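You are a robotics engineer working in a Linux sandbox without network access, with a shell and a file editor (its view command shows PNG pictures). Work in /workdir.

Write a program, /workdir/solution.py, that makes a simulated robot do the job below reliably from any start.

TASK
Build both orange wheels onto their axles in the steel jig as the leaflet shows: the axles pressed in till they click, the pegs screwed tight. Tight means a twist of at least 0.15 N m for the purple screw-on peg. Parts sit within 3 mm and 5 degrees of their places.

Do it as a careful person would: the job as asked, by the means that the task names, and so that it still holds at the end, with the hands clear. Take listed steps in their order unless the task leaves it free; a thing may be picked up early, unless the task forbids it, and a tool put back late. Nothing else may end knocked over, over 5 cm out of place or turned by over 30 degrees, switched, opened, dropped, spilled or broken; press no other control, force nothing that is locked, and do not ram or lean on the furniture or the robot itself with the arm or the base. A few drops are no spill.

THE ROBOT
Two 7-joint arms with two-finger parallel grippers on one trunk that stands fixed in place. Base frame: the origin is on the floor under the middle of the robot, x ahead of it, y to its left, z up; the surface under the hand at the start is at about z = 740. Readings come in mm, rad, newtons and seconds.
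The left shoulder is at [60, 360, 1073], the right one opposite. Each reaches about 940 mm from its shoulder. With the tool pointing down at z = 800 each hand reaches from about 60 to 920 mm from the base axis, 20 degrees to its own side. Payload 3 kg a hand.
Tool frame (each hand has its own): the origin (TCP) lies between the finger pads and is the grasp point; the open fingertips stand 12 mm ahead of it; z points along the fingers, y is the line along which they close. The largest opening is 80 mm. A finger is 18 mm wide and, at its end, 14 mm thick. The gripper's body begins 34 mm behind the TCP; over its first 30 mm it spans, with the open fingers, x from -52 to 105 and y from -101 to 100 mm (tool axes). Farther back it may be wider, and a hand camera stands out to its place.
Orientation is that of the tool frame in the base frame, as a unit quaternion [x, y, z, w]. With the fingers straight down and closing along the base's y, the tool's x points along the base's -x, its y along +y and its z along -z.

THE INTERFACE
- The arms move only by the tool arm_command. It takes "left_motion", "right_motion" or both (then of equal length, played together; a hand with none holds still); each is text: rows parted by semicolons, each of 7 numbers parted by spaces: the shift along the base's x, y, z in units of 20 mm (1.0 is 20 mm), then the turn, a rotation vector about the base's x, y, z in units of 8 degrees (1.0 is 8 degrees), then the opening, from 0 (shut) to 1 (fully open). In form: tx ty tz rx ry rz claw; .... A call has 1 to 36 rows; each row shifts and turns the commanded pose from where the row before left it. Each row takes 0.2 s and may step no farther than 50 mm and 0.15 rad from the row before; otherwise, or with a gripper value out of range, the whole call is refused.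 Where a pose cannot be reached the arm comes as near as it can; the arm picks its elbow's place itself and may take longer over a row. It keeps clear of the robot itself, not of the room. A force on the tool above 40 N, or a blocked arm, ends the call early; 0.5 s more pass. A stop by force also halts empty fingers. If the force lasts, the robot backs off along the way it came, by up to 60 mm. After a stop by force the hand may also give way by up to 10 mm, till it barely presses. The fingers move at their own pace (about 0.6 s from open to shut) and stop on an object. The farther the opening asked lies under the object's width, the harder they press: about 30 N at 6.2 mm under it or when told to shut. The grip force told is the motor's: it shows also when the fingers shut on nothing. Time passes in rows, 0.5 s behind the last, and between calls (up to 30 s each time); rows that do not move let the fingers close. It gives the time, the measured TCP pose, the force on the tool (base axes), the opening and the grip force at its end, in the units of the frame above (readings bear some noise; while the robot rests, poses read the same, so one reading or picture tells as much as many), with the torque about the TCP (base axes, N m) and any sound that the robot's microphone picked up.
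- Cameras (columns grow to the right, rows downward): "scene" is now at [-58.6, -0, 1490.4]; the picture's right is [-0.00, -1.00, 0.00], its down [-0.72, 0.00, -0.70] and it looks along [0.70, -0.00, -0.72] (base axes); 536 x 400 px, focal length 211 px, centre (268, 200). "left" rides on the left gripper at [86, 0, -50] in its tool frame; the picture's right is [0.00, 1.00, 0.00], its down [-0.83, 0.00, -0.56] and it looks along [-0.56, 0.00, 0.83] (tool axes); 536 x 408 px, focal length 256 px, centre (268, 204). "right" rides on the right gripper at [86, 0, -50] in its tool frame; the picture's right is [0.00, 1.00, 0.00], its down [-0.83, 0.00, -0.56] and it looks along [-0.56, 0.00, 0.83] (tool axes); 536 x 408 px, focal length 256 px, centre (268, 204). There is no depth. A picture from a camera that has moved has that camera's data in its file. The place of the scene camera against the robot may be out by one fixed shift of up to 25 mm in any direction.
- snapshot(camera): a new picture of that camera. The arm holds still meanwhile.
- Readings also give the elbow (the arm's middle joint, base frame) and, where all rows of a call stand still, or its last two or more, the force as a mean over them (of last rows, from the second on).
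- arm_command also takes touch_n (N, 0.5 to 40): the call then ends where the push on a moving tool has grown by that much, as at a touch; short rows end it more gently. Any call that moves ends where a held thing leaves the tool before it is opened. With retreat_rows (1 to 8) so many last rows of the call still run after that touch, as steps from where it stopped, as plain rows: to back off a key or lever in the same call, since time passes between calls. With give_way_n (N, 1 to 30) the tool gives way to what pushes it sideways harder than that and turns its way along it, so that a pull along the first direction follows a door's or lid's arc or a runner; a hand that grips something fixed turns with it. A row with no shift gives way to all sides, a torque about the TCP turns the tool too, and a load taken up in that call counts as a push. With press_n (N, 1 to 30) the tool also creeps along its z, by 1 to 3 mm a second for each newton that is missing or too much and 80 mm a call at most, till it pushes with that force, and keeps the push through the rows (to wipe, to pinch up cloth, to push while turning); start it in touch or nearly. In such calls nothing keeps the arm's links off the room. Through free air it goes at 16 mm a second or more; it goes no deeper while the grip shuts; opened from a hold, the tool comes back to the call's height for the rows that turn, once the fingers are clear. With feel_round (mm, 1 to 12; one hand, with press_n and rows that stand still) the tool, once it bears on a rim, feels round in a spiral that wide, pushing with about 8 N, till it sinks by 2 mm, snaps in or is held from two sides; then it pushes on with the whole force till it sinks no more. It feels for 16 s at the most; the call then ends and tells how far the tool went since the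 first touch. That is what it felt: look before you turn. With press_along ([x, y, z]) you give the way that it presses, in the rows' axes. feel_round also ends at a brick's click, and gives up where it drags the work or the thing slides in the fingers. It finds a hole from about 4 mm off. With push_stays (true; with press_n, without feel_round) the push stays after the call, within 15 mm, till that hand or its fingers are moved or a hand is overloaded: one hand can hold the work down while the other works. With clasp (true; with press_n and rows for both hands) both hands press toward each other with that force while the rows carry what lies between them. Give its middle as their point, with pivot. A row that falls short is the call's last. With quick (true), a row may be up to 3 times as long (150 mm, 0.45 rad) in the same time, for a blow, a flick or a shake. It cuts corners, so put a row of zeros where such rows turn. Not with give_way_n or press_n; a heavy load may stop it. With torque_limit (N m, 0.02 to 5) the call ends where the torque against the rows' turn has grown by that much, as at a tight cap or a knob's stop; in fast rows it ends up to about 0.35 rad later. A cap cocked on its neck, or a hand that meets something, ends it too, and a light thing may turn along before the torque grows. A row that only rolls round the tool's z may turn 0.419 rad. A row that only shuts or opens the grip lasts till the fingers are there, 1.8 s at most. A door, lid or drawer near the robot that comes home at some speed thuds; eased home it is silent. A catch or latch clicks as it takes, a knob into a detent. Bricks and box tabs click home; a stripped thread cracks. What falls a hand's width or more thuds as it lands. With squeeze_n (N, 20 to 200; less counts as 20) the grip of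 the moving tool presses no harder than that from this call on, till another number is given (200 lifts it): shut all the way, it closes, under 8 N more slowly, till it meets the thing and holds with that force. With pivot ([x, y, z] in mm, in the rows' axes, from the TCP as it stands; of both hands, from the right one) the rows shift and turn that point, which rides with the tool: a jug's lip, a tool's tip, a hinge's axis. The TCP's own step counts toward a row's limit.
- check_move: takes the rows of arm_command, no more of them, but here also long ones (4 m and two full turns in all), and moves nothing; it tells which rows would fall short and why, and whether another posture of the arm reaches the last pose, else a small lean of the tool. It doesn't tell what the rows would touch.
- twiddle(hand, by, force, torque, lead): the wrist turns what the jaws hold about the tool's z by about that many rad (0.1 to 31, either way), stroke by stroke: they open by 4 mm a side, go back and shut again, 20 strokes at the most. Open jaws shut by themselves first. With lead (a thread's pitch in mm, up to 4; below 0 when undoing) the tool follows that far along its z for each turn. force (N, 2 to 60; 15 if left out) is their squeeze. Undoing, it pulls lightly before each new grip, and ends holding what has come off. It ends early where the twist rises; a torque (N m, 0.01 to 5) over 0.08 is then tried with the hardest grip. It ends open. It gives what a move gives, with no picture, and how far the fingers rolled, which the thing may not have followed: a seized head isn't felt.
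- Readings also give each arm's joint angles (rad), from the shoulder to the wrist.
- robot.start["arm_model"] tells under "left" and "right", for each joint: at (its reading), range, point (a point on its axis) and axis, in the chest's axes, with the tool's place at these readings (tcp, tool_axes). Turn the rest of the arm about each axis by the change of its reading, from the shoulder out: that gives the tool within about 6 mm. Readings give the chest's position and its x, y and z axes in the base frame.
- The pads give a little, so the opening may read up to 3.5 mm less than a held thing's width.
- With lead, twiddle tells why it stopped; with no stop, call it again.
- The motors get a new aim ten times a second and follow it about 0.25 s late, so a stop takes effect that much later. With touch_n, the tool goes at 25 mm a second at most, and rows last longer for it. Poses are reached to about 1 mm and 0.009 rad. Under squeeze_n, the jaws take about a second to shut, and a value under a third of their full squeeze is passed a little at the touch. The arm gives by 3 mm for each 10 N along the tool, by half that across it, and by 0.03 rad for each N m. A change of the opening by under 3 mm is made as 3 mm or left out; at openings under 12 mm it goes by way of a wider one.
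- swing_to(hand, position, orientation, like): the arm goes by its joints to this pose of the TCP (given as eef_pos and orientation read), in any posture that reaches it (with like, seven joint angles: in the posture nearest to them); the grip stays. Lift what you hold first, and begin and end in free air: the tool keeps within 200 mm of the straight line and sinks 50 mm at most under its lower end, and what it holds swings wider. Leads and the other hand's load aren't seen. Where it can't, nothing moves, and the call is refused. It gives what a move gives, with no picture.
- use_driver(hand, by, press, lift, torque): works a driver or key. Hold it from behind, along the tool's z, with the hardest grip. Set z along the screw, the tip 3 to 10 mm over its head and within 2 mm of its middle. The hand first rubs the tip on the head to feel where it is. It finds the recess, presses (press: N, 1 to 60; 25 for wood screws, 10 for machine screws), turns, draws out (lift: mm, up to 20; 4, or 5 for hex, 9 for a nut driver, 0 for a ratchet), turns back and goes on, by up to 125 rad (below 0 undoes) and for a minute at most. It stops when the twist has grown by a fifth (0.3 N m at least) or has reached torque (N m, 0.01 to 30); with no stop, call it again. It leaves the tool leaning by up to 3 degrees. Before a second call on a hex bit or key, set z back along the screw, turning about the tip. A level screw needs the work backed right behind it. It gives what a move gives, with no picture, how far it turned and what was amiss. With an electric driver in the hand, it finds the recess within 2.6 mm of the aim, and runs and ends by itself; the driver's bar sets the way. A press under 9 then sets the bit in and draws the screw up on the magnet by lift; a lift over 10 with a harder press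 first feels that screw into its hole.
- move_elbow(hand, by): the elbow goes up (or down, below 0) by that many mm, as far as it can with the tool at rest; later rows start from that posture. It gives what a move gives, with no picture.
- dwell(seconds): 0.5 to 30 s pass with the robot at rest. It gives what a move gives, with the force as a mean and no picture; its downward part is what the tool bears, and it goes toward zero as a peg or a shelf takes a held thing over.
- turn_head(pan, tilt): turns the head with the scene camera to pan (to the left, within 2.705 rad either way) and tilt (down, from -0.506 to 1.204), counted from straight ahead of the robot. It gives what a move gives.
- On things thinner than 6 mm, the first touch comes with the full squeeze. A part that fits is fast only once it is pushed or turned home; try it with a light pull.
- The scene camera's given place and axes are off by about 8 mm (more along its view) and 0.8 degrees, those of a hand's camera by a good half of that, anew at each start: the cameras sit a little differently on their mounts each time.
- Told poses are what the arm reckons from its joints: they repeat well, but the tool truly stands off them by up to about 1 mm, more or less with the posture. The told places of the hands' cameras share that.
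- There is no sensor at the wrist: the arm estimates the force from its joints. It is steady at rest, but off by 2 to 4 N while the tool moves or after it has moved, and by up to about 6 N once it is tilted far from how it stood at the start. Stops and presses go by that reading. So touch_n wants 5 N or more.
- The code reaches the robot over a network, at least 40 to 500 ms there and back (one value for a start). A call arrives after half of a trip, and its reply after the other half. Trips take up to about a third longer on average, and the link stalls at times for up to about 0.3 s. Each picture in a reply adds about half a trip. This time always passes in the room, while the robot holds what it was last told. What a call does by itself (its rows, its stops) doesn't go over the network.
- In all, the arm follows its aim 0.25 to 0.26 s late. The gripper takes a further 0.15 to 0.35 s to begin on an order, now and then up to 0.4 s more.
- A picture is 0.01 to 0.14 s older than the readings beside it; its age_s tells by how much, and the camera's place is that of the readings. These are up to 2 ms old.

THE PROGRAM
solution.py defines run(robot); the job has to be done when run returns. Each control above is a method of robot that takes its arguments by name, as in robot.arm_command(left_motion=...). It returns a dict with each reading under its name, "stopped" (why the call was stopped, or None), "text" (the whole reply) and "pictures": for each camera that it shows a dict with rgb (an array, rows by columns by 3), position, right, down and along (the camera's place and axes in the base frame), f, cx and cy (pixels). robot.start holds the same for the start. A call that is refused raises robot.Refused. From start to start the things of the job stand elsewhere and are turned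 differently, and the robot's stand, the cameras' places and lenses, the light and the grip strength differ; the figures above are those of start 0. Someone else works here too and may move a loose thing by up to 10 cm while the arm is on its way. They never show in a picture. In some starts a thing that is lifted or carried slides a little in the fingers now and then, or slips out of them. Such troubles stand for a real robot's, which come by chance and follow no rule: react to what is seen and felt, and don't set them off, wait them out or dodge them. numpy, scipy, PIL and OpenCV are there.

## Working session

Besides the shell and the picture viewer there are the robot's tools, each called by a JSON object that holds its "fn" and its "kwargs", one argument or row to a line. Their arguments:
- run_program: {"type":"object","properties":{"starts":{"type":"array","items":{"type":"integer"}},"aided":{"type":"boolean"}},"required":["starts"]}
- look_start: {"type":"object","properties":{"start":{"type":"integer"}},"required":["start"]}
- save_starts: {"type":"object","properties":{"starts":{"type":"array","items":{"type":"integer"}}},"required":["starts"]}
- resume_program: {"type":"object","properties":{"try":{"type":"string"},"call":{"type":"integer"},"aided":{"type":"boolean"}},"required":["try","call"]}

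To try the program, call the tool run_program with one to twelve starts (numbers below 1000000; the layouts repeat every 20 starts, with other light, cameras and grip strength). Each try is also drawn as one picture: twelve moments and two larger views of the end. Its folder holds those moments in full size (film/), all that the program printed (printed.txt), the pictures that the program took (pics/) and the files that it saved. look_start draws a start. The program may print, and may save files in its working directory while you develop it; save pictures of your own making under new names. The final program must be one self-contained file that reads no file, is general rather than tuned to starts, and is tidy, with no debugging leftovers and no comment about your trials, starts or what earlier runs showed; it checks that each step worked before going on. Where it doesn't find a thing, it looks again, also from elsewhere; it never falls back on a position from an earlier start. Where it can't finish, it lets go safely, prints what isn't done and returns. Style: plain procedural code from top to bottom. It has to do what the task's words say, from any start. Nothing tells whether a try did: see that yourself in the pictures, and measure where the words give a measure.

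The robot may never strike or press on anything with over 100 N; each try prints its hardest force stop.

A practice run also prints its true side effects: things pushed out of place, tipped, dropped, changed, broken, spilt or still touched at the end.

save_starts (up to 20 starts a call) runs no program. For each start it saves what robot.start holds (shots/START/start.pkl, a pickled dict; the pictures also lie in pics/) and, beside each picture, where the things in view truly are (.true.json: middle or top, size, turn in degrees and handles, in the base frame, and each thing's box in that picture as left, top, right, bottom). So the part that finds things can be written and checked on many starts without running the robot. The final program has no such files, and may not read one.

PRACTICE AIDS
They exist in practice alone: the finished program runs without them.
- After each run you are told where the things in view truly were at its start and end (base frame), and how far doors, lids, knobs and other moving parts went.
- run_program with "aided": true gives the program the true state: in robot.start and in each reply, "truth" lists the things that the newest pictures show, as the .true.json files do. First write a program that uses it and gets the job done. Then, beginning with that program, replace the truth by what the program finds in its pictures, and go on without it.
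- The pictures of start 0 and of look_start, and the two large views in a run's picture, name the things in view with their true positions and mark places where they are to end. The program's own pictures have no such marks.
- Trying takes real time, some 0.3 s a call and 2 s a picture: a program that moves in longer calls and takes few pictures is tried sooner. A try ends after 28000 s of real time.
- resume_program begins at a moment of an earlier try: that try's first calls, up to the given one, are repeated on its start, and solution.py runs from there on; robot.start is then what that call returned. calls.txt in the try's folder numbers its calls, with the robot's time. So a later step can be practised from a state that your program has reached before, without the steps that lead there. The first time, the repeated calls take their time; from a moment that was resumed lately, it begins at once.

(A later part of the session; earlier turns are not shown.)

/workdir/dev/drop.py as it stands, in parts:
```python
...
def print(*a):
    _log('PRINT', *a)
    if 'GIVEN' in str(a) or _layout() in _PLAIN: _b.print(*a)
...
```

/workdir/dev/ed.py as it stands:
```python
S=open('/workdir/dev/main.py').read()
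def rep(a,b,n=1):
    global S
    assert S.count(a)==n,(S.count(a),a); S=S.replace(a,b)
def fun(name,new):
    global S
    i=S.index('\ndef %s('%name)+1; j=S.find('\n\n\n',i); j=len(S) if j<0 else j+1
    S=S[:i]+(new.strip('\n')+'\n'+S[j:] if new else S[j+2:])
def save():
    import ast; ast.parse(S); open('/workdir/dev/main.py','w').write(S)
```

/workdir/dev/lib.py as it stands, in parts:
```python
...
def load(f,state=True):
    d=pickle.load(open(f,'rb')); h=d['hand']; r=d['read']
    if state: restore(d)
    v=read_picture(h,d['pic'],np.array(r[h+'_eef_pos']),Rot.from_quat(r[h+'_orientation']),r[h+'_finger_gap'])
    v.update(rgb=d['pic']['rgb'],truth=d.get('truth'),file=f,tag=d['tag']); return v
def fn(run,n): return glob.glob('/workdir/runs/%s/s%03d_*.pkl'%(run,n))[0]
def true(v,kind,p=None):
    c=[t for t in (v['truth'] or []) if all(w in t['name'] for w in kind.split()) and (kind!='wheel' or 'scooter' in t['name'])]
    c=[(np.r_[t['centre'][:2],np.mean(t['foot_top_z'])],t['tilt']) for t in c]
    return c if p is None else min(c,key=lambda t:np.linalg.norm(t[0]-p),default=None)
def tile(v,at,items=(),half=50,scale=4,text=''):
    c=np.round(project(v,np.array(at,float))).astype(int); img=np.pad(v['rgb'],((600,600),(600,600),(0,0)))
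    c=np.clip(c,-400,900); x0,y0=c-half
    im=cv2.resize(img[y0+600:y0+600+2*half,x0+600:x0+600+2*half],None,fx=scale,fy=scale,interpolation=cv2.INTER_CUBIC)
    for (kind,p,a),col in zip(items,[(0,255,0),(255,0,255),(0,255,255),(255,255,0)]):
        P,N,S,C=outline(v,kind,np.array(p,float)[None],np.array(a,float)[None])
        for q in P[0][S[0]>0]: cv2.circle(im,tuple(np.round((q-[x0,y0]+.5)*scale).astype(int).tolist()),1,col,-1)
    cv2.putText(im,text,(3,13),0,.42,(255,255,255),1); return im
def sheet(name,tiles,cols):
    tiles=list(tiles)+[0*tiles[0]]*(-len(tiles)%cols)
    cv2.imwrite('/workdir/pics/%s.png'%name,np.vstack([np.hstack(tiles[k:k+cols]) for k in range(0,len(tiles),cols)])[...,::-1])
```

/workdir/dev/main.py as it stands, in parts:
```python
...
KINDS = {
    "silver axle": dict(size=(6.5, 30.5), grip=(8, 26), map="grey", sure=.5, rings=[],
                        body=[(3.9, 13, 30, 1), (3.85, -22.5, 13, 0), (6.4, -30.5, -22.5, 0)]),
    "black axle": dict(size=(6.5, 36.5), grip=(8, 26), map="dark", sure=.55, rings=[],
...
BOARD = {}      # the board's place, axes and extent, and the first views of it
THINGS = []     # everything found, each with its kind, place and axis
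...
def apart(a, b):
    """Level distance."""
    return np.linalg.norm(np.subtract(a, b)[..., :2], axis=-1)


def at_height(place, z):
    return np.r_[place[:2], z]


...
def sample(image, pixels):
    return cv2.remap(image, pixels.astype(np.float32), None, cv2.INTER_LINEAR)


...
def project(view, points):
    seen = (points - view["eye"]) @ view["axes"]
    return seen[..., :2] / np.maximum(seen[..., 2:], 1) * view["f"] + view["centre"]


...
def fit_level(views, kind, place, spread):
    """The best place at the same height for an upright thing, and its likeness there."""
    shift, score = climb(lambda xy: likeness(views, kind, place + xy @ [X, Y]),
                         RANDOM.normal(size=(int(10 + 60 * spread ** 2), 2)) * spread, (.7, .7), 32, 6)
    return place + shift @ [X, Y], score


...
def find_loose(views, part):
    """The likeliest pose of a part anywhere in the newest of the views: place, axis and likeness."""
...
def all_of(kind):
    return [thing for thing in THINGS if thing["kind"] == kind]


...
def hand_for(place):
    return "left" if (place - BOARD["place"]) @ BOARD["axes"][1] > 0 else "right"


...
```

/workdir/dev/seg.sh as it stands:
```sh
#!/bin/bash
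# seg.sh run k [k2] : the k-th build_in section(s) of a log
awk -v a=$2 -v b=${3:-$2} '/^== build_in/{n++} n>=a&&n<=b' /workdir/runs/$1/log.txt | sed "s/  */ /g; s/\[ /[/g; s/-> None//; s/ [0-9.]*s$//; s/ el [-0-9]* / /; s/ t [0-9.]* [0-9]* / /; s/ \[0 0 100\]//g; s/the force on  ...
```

View /workdir/pics/sil1.png

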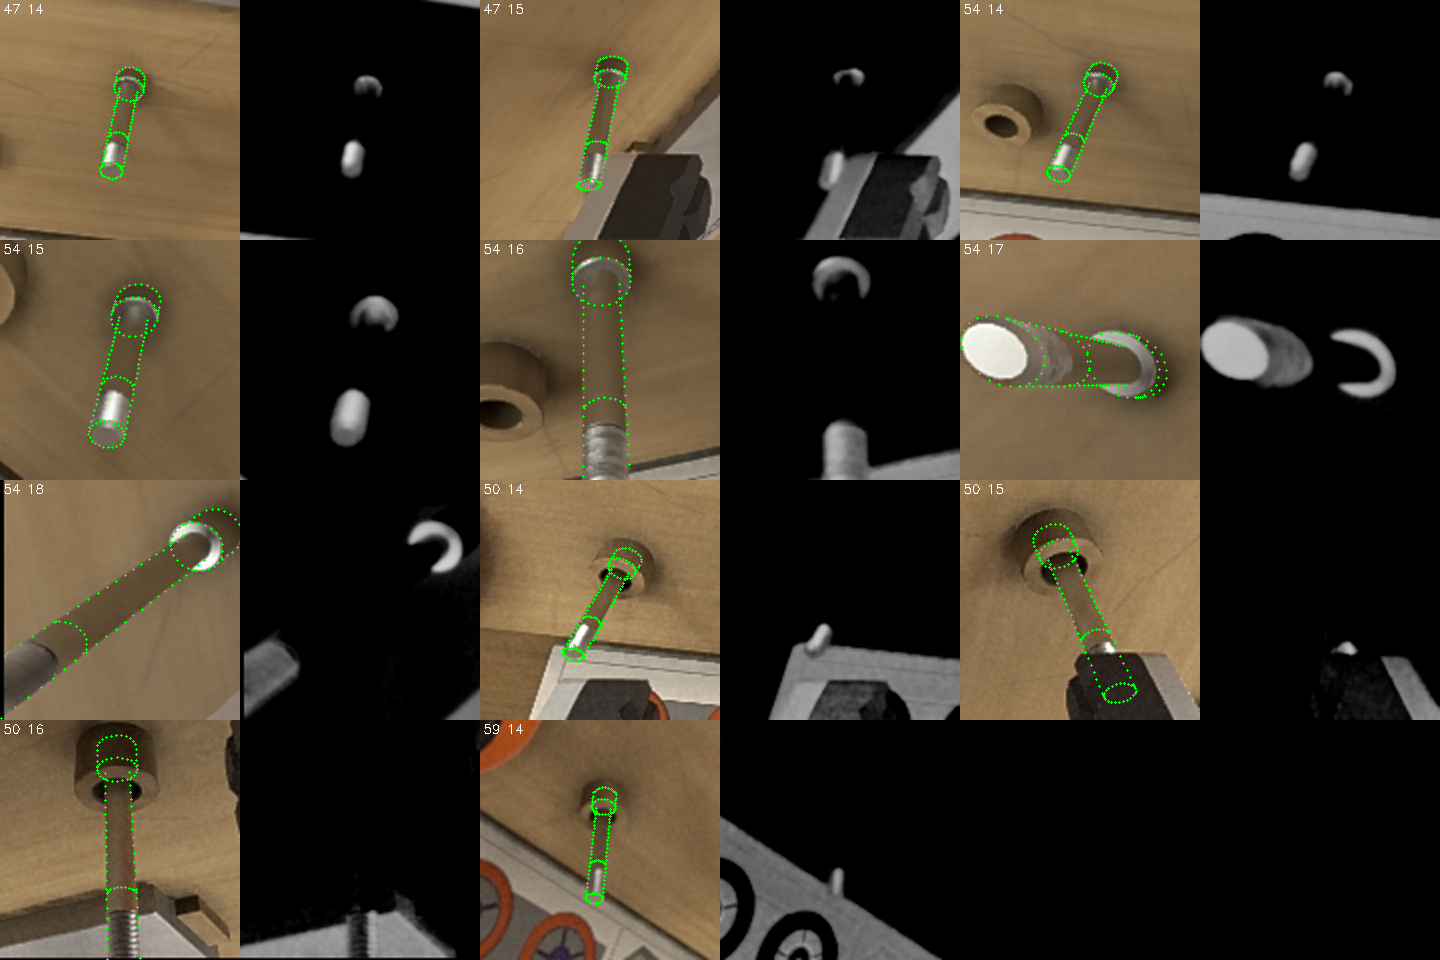

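```bash
cd /workdir/dev && export OMP_NUM_THREADS=1 OPENBLAS_NUM_THREADS=1 && python - <<'E'
from ed import *
rep('''body=[(3.9, 13, 30, 1), (3.85, -22.5, 13, 0), (6.4, -30.5, -22.5, 0)]),''','''body=[(3.8, 17, 30, 1), (3.79, -22.5, 17, 0), (6.3, -23.5, -22.5, 1), (6.29, -30.5, -23.5, 0)]),''')
save()
E
cat > t8.py <<'E'
from lib import *
K='silver axle'
for run,ns in (('012_start47',(14,15)),('012_start54',(15,16,14)),('012_start54',(17,15,14)),('012_start54',(15,14))):
    vs=[load(fn(run,n)) for n in ns]; load(fn(run,14))
    BOARD['views']=[load(fn(run,k),False) for k in range(3,13)]
    p,tilt=true(vs[0],K)[0]; part=all_of(K)[0]; part['missed']=[]
    q,s=fit_level(vs,K,p,1); f=find_loose(vs,part)
    print(run,ns,'true %.2f'%s,q-p,'found',f[0]-p,f[1],'%.2f'%f[2],[round(fit_level([v],K,p,1)[1],2) for v in vs])
for run in sorted(glob.glob('/workdir/runs/012_*')):
    run=run.split('/')[-1]; load(fn(run,13)); part=all_of(K)[0]; h=hand_for(part['place'])
    BOARD['views']=[load(fn(run,k),False) for k in range(3,13)]
    own=sorted(BOARD['views'],key=lambda v:apart(v['tcp'],part['home']))[:3]
    out='%s full %.2f %s'%(run,fit_level(own,K,part['home'],.6)[1],[round(fit_level([v],K,part['home'],.6)[1],2) for v in own])
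    if run[-2:] not in('50','59'):
        later=[load(f,False) for f in sorted(glob.glob('/workdir/runs/%s/s*_lookfrom.pkl'%run))[10:22]]
        later=[min(later,key=lambda v:apart(v['tcp'],o['tcp'])) for o in own if later and min(apart(v['tcp'],o['tcp']) for v in later)<3]
        if later:
            f=find_loose(later,part)
            out+=' empty %.2f %s false %.2f %s'%(fit_level(later,K,part['home'],.6)[1],[round(fit_level([v],K,part['home'],.6)[1],2) for v in later],f[2],f[0]-BOARD['place'])
    print(out.replace('np.float64',''))
E
python t8.py
```

```text
012_start47 (14, 15) true 0.58 [-0.3 -0.1  0. ] found [  19.  -203.2  -23.3] [ 0.9  0.4 -0.1] 0.35 [np.float64(0.59), np.float64(0.63)]
012_start54 (15, 16, 14) true 0.51 [-0.5  0.6  0. ] found [112.7  66.3 -15.1] [ 0.6 -0.1  0.8] 0.26 [np.float64(0.55), np.float64(0.45), np.float64(0.58)]
012_start54 (17, 15, 14) true 0.57 [-0.3  0.5  0. ] found [114.   65.2  -6.3] [ 0.7 -0.1  0.7] 0.25 [np.float64(0.62), np.float64(0.55), np.float64(0.58)]
012_start54 (15, 14) true 0.55 [-0.6  0.5  0. ] found [115.2  66.8 -15.8] [ 0.6 -0.   0.8] 0.28 [np.float64(0.55), np.float64(0.58)]
012_start46 full 0.28 [(0.37), (0.34), (0.21)] empty -0.01 [(-0.01)] false 0.31 [  68.6 -129.5   11.5]
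012_start47 full 0.25 [(0.25), (0.39), (0.17)] empty 0.01 [(-0.01), (0.06), (0.05)] false 0.39 [ 128.8 -164.3   19.3]
012_start48 full 0.28 [(0.34), (0.33), (0.26)]
012_start50 full 0.25 [(0.33), (0.29), (0.17)]
012_start51 full 0.27 [(0.25), (0.33), (0.31)] empty -0.01 [(-0.03), (0.01)] false 0.46 [-108.9  126.3   27.2]
012_start54 full 0.26 [(0.27), (0.4), (0.12)] empty 0.06 [(0.02), (0.01), (0.03)] false 0.32 [ 130.1 -187.    -5.8]
012_start56 full 0.29 [(0.39), (0.23), (0.31)]
012_start57 full 0.28 [(0.34), (0.31), (0.26)] empty 0.01 [(0.01)] false 0.31 [  91.9 -141.5   16. ]
012_start58 full 0.23 [(0.25), (0.38), (0.15)] empty -0.02 [(-0.01)] false 0.34 [  69.9 -198.5    8.6]
012_start59 full 0.25 [(0.26), (0.31), (0.29)]
012_start60 full 0.26 [(0.33), (0.28), (0.14)]
012_start61 full 0.25 [(0.31), (0.28), (0.2)]
```

```bash
cd /workdir/dev && export OMP_NUM_THREADS=1 OPENBLAS_NUM_THREADS=1 && cat > t9.py <<'E'
from lib import *
tiles=[]
for run,K,ns,p in (('012_start54','bearing',(44,45,46),(639,-212,759)),('012_start51','peg',(65,66,67),(580,100,768)),('012_start57','bearing',(71,72,73),(639,78,760)),('012_start47','bearing',(142,143,144),(648,-109,760))):
    for n in ns:
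        v=load(fn(run,n)); tiles.append(tile(v,p,[],half=80,scale=2,text='%s %d %s'%(run[-2:],n,v['tag'])))
    print(run,[t['place'] for t in THINGS if 'socket' in t['kind']])
sheet('cleat',[tiles[i] for i in (0,3,6,9,1,4,7,10,2,5,8,11)],4)
E
python t9.py; W=150 ./seg.sh 012_start54 7 | sed -n 14,60p
```

```text
012_start54 [array([ 666.2, -133.4,  772. ]), array([665.7,   6.6, 772. ])]
012_start51 [array([ 566.5, -133.6,  772.4]), array([565.9,   6.3, 772.4])]
012_start57 [array([ 666.1, -133.6,  772.2]), array([665.5,   6.3, 772.2])]
012_start47 [array([665.8, -33.9, 772.1]), array([665.2, 106. , 772.1])]
167 r [696. -309.6 886. ] e [-0.4 -0.1 -0. ] F [-0.5, 0.9, 1.3] g 80.1 
 # find_loose ((v44) <bearing [634.5 -221.3 866.2]>) -> ([639.2 -211.1 758.1] [-0.3 -0.2 0.9] 1.28)
 # seek (<bearing [634.5 -221.3 866.2]>)  <bearing [639.2 -211.1 758.1] [-29 -25 93]>TRUE [639. -212. 759.] tilt 23
 # plan_grip (right <bearing [639.2 -211.1 758.1] [-29 -25 93]> <black [665.8 -134. ]>) -> (1.56 0.07 0)
169 r [636.3 -214.2 856.8] e [-0. -0.6 -0.7] F [-2.2, -0.5, -1.2] g 70.0 
171 r [636.7 -213.5 822.3] e [0.4 0.1 -0.2] F [-0.6, 1.0, -2.2] g 45.1 
 # locate ((v45 v46) <bearing [639.2 -211.1 758.1] [-29 -25 93]>) -> True <bearing [639.4 -211.7 759.1] [-33 -26 91]> 1.22 TRUE [639. -212. 759.] tilt
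173 r [636.1 -214.5 786.7] e [-0. -0.2 0.1] F [0.6, 1.9, -1.7] g 34.1 
 # is_still_there (v47 <bearing [639.4 -211.7 759.1] [-33 -26 91]>) -> True
175 r {touch_n: 6} [636.4 -215. 775.7] e [0.3 -0.7 7.4] F [0.2, 1.0, 0.4] g 34.1 TOUCH
PRINT The bearing for the black axle: something is in the way of the hand.
 # plan_grip (right <bearing [639.4 -211.7 759.1] [-33 -26 91]> <black [665.8 -134. ]>) -> (5.22 0.00 0)
176 r [636.9 -213.2 858. ] e [0.6 1. 0.3] F [-0.6, 1.9, 0.6] g 70.0 
178 r [635.5 -214.5 822.5] e [-0.8 -0.3 -0.2] F [-1.4, 1.5, -1.1] g 45.1 
 # locate ((v48 v49) <bearing [639.4 -211.7 759.1] [-33 -26 91]>) -> True <bearing [639. -211.5 759.5] [-36 -21 91]> 1.32 TRUE [639. -212. 759.] tilt 
180 r [635.4 -213.4 786.7] e [-0.2 0.1 -0.4] F [0.3, 1.4, 0.9] g 34.1 
 # is_still_there (v50 <bearing [639. -211.5 759.5] [-36 -21 91]>) -> True
182 r {touch_n: 6} [634.9 -213.1 776.2] e [-0.7 0.4 8. ] F [0.9, 0.5, 3.3] g 34.1 TOUCH
PRINT The bearing for the black axle: something is in the way of the hand.
 # plan_grip (right <bearing [639. -211.5 759.5] [-36 -21 91]> <black [665.8 -134. ]>) -> (0.51 0.00 0)
183 r [635.1 -213. 857.7] e [-0.5 0.5 -0.5] F [1.4, -0.1, 0.1] g 70.0 
185 r [635.7 -213.9 823.2] e [0.1 -0.4 0. ] F [0.0, 1.2, -0.9] g 45.1 
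 # locate ((v51 v52) <bearing [639. -211.5 759.5] [-36 -21 91]>) -> True <bearing [639.3 -211.1 758.5] [-35 -22 91]> 1.25 TRUE [639. -212. 759.] tilt 
187 r [636.4 -213.3 786.5] e [0.4 -0.1 0.5] F [0.2, 1.3, 0.2] g 34.1 
 # is_still_there (v53 <bearing [639.3 -211.1 758.5] [-35 -22 91]>) -> True
189 r {touch_n: 6} [636.4 -213.4 776.6] e [0.4 -0.2 9.4] F [0.4, 1.0, 0.2] g 33.9 TOUCH
PRINT The bearing for the black axle: something is in the way of the hand.
 # plan_grip (right <bearing [639.3 -211.1 758.5] [-35 -22 91]> <black [665.8 -134. ]>) -> (2.35 0.14 0)
190 r [635.7 -213.3 857.6] e [0.1 0.1 -0.6] F [-1.8, 1.6, 0.2] g 70.0 
192 r [636.2 -213.8 823.8] e [0.6 -0.4 0.6] F [-0.6, 2.2, 1.7] g 45.1 
 # locate ((v54 v55) <bearing [639.3 -211.1 758.5] [-35 -22 91]>) -> True <bearing [639.5 -211.6 758.9] [-37 -20 91]> 1.32 TRUE [639. -212. 759.] tilt
194 r [635.5 -217.5 788.8] e [-0. -3.8 2.3] F [-4.1, -7.7, 7.7] g 33.0 heard=pop
 # is_still_there (v56 <bearing [639.5 -211.6 758.9] [-37 -20 91]>) -> True
196 r {touch_n: 6} [636.3 -219.3 789.1] e [0.8 -5.6 20.5] F [-4.0, -4.0, 3.6] g 33.4 TOUCH
PRINT The bearing for the black axle: something is in the way of the hand.
 # plan_grip (right <bearing [639.5 -211.6 758.9] [-37 -20 91]> <black [665.8 -134. ]>) -> (6.01 0.00 0)
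197 r [636.4 -211.8 856.5] e [0.5 1.7 -1. ] F [-0.4, -0.4, 1.9] g 70.0 
199 r [635.5 -213.4 822.8] e [-0.4 0.1 0.3] F [0.9, -1.7, 1.0] g 44.9 
 # locate ((v57 v58) <bearing [639.5 -211.6 758.9] [-37 -20 91]>) -> True <bearing [639.7 -211.4 758.8] [-39 -17 91]> 1.27 TRUE [639. -212. 759.] tilt
201 r [636.2 -217.4 792.3] e [0.2 -4.4 6. ] F [-2.2, -7.9, 12.2] g 32.6 
 # is_still_there (v59 <bearing [639.7 -211.4 758.8] [-39 -17 91]>) -> True
203 r {touch_n: 6} [636.3 -219.4 791.2] e [0.3 -6.4 23.8] F [-2.0, -2.8, 2.1] g 33.0 TOUCH
PRINT The bearing for the black axle: something is in the way of the hand.
 # plan_grip (right <bearing [639.7 -211.4 758.8] [-39 -17 91]> <black [665.8 -134. ]>) -> (3.39 -0.28 0)
204 r [634.9 -210.7 858.5] e [-0.3 2.6 -0.7] F [1.2, 0.8, -1.4] g 69.7 
206 r [634.4 -212.9 824.9] e [-0.8 0.4 0.7] F [-1.3, 0.4, -0.6] g 44.9 
 # locate ((v60 v61) <bearing [639.7 -211.4 758.8] [-39 -17 91]>) -> True <bearing [639.4 -211.4 758.9] [-39 -15 91]> 1.30 TRUE [639. -212. 759.] tilt
```

View /workdir/pics/cleat.png

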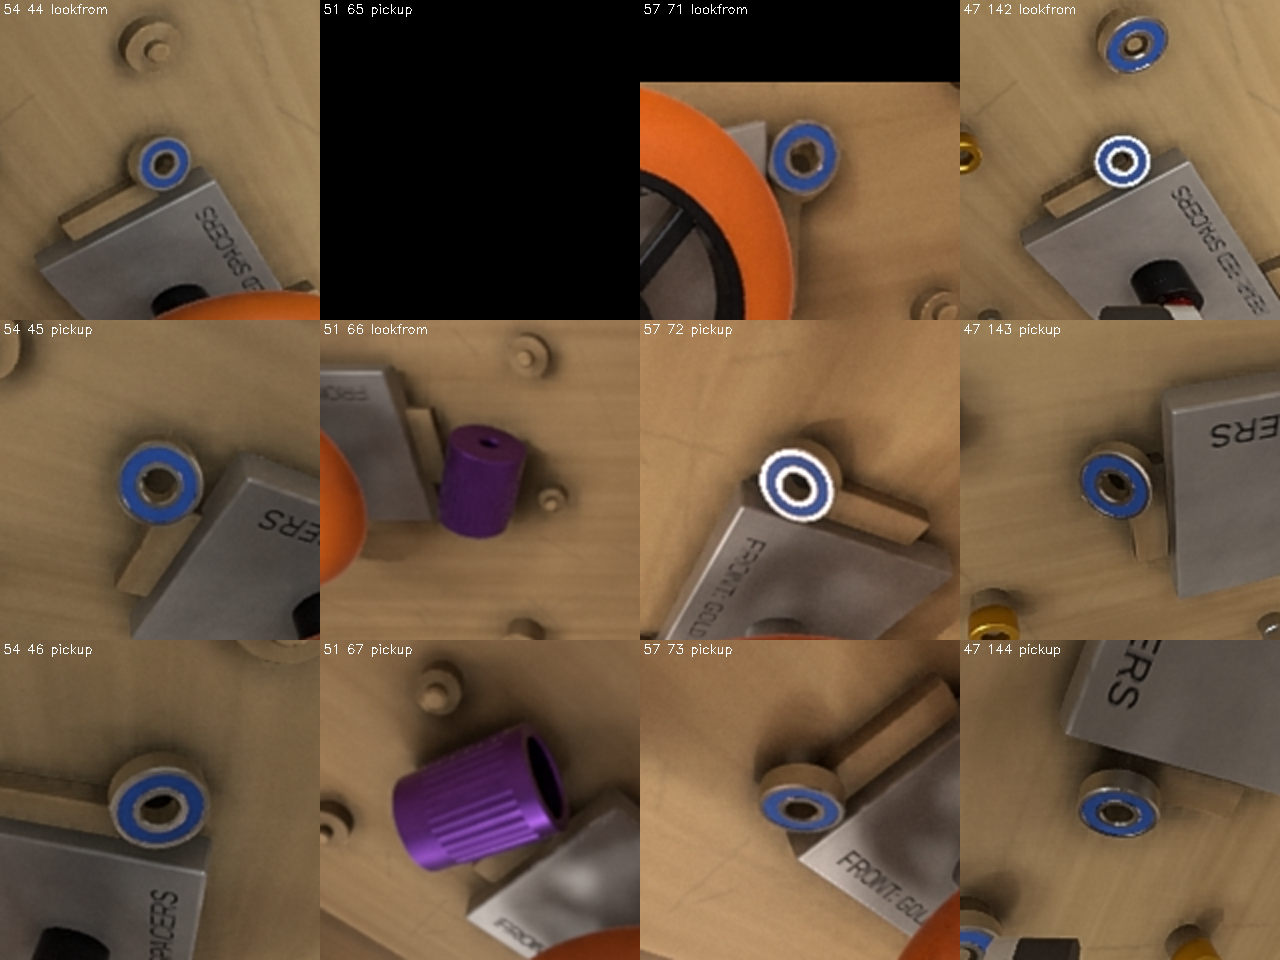

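```bash
cd /workdir/dev && export OMP_NUM_THREADS=1 OPENBLAS_NUM_THREADS=1 && cat > t9.py <<'E'
from lib import *
ims=[]
for n in (5,10):
    load(fn('012_start47',13)); v=load(fn('012_start47',n),False)
    mid=np.mean([t['place'] for t in THINGS if 'socket' in t['kind']],0)
    g=np.moveaxis(np.mgrid[80:-80:-1/3,170:-170:-1/3],0,-1)@[X,Y]+at_height(mid,BOARD['place'][2]+12)
    im=sample(v['rgb'],project(v,g)).copy()
    im[::60,:]=im[::60,:]//2+100; im[:,30::60]=im[:,30::60]//2+100
    ims.append(im)
cv2.imwrite('/workdir/pics/plate.png',np.vstack(ims)[...,::-1])
print([ (t['name'],t['centre'],t['size'],t['foot_top_z']) for t in v['truth'] if 'jig' in t['name']])
E
python t9.py
```

```text
[('steel wheel jig', [666.0, 36.0, 767.0], [260.0, 80.0, 30.0], [752.0, 782.0])]
```

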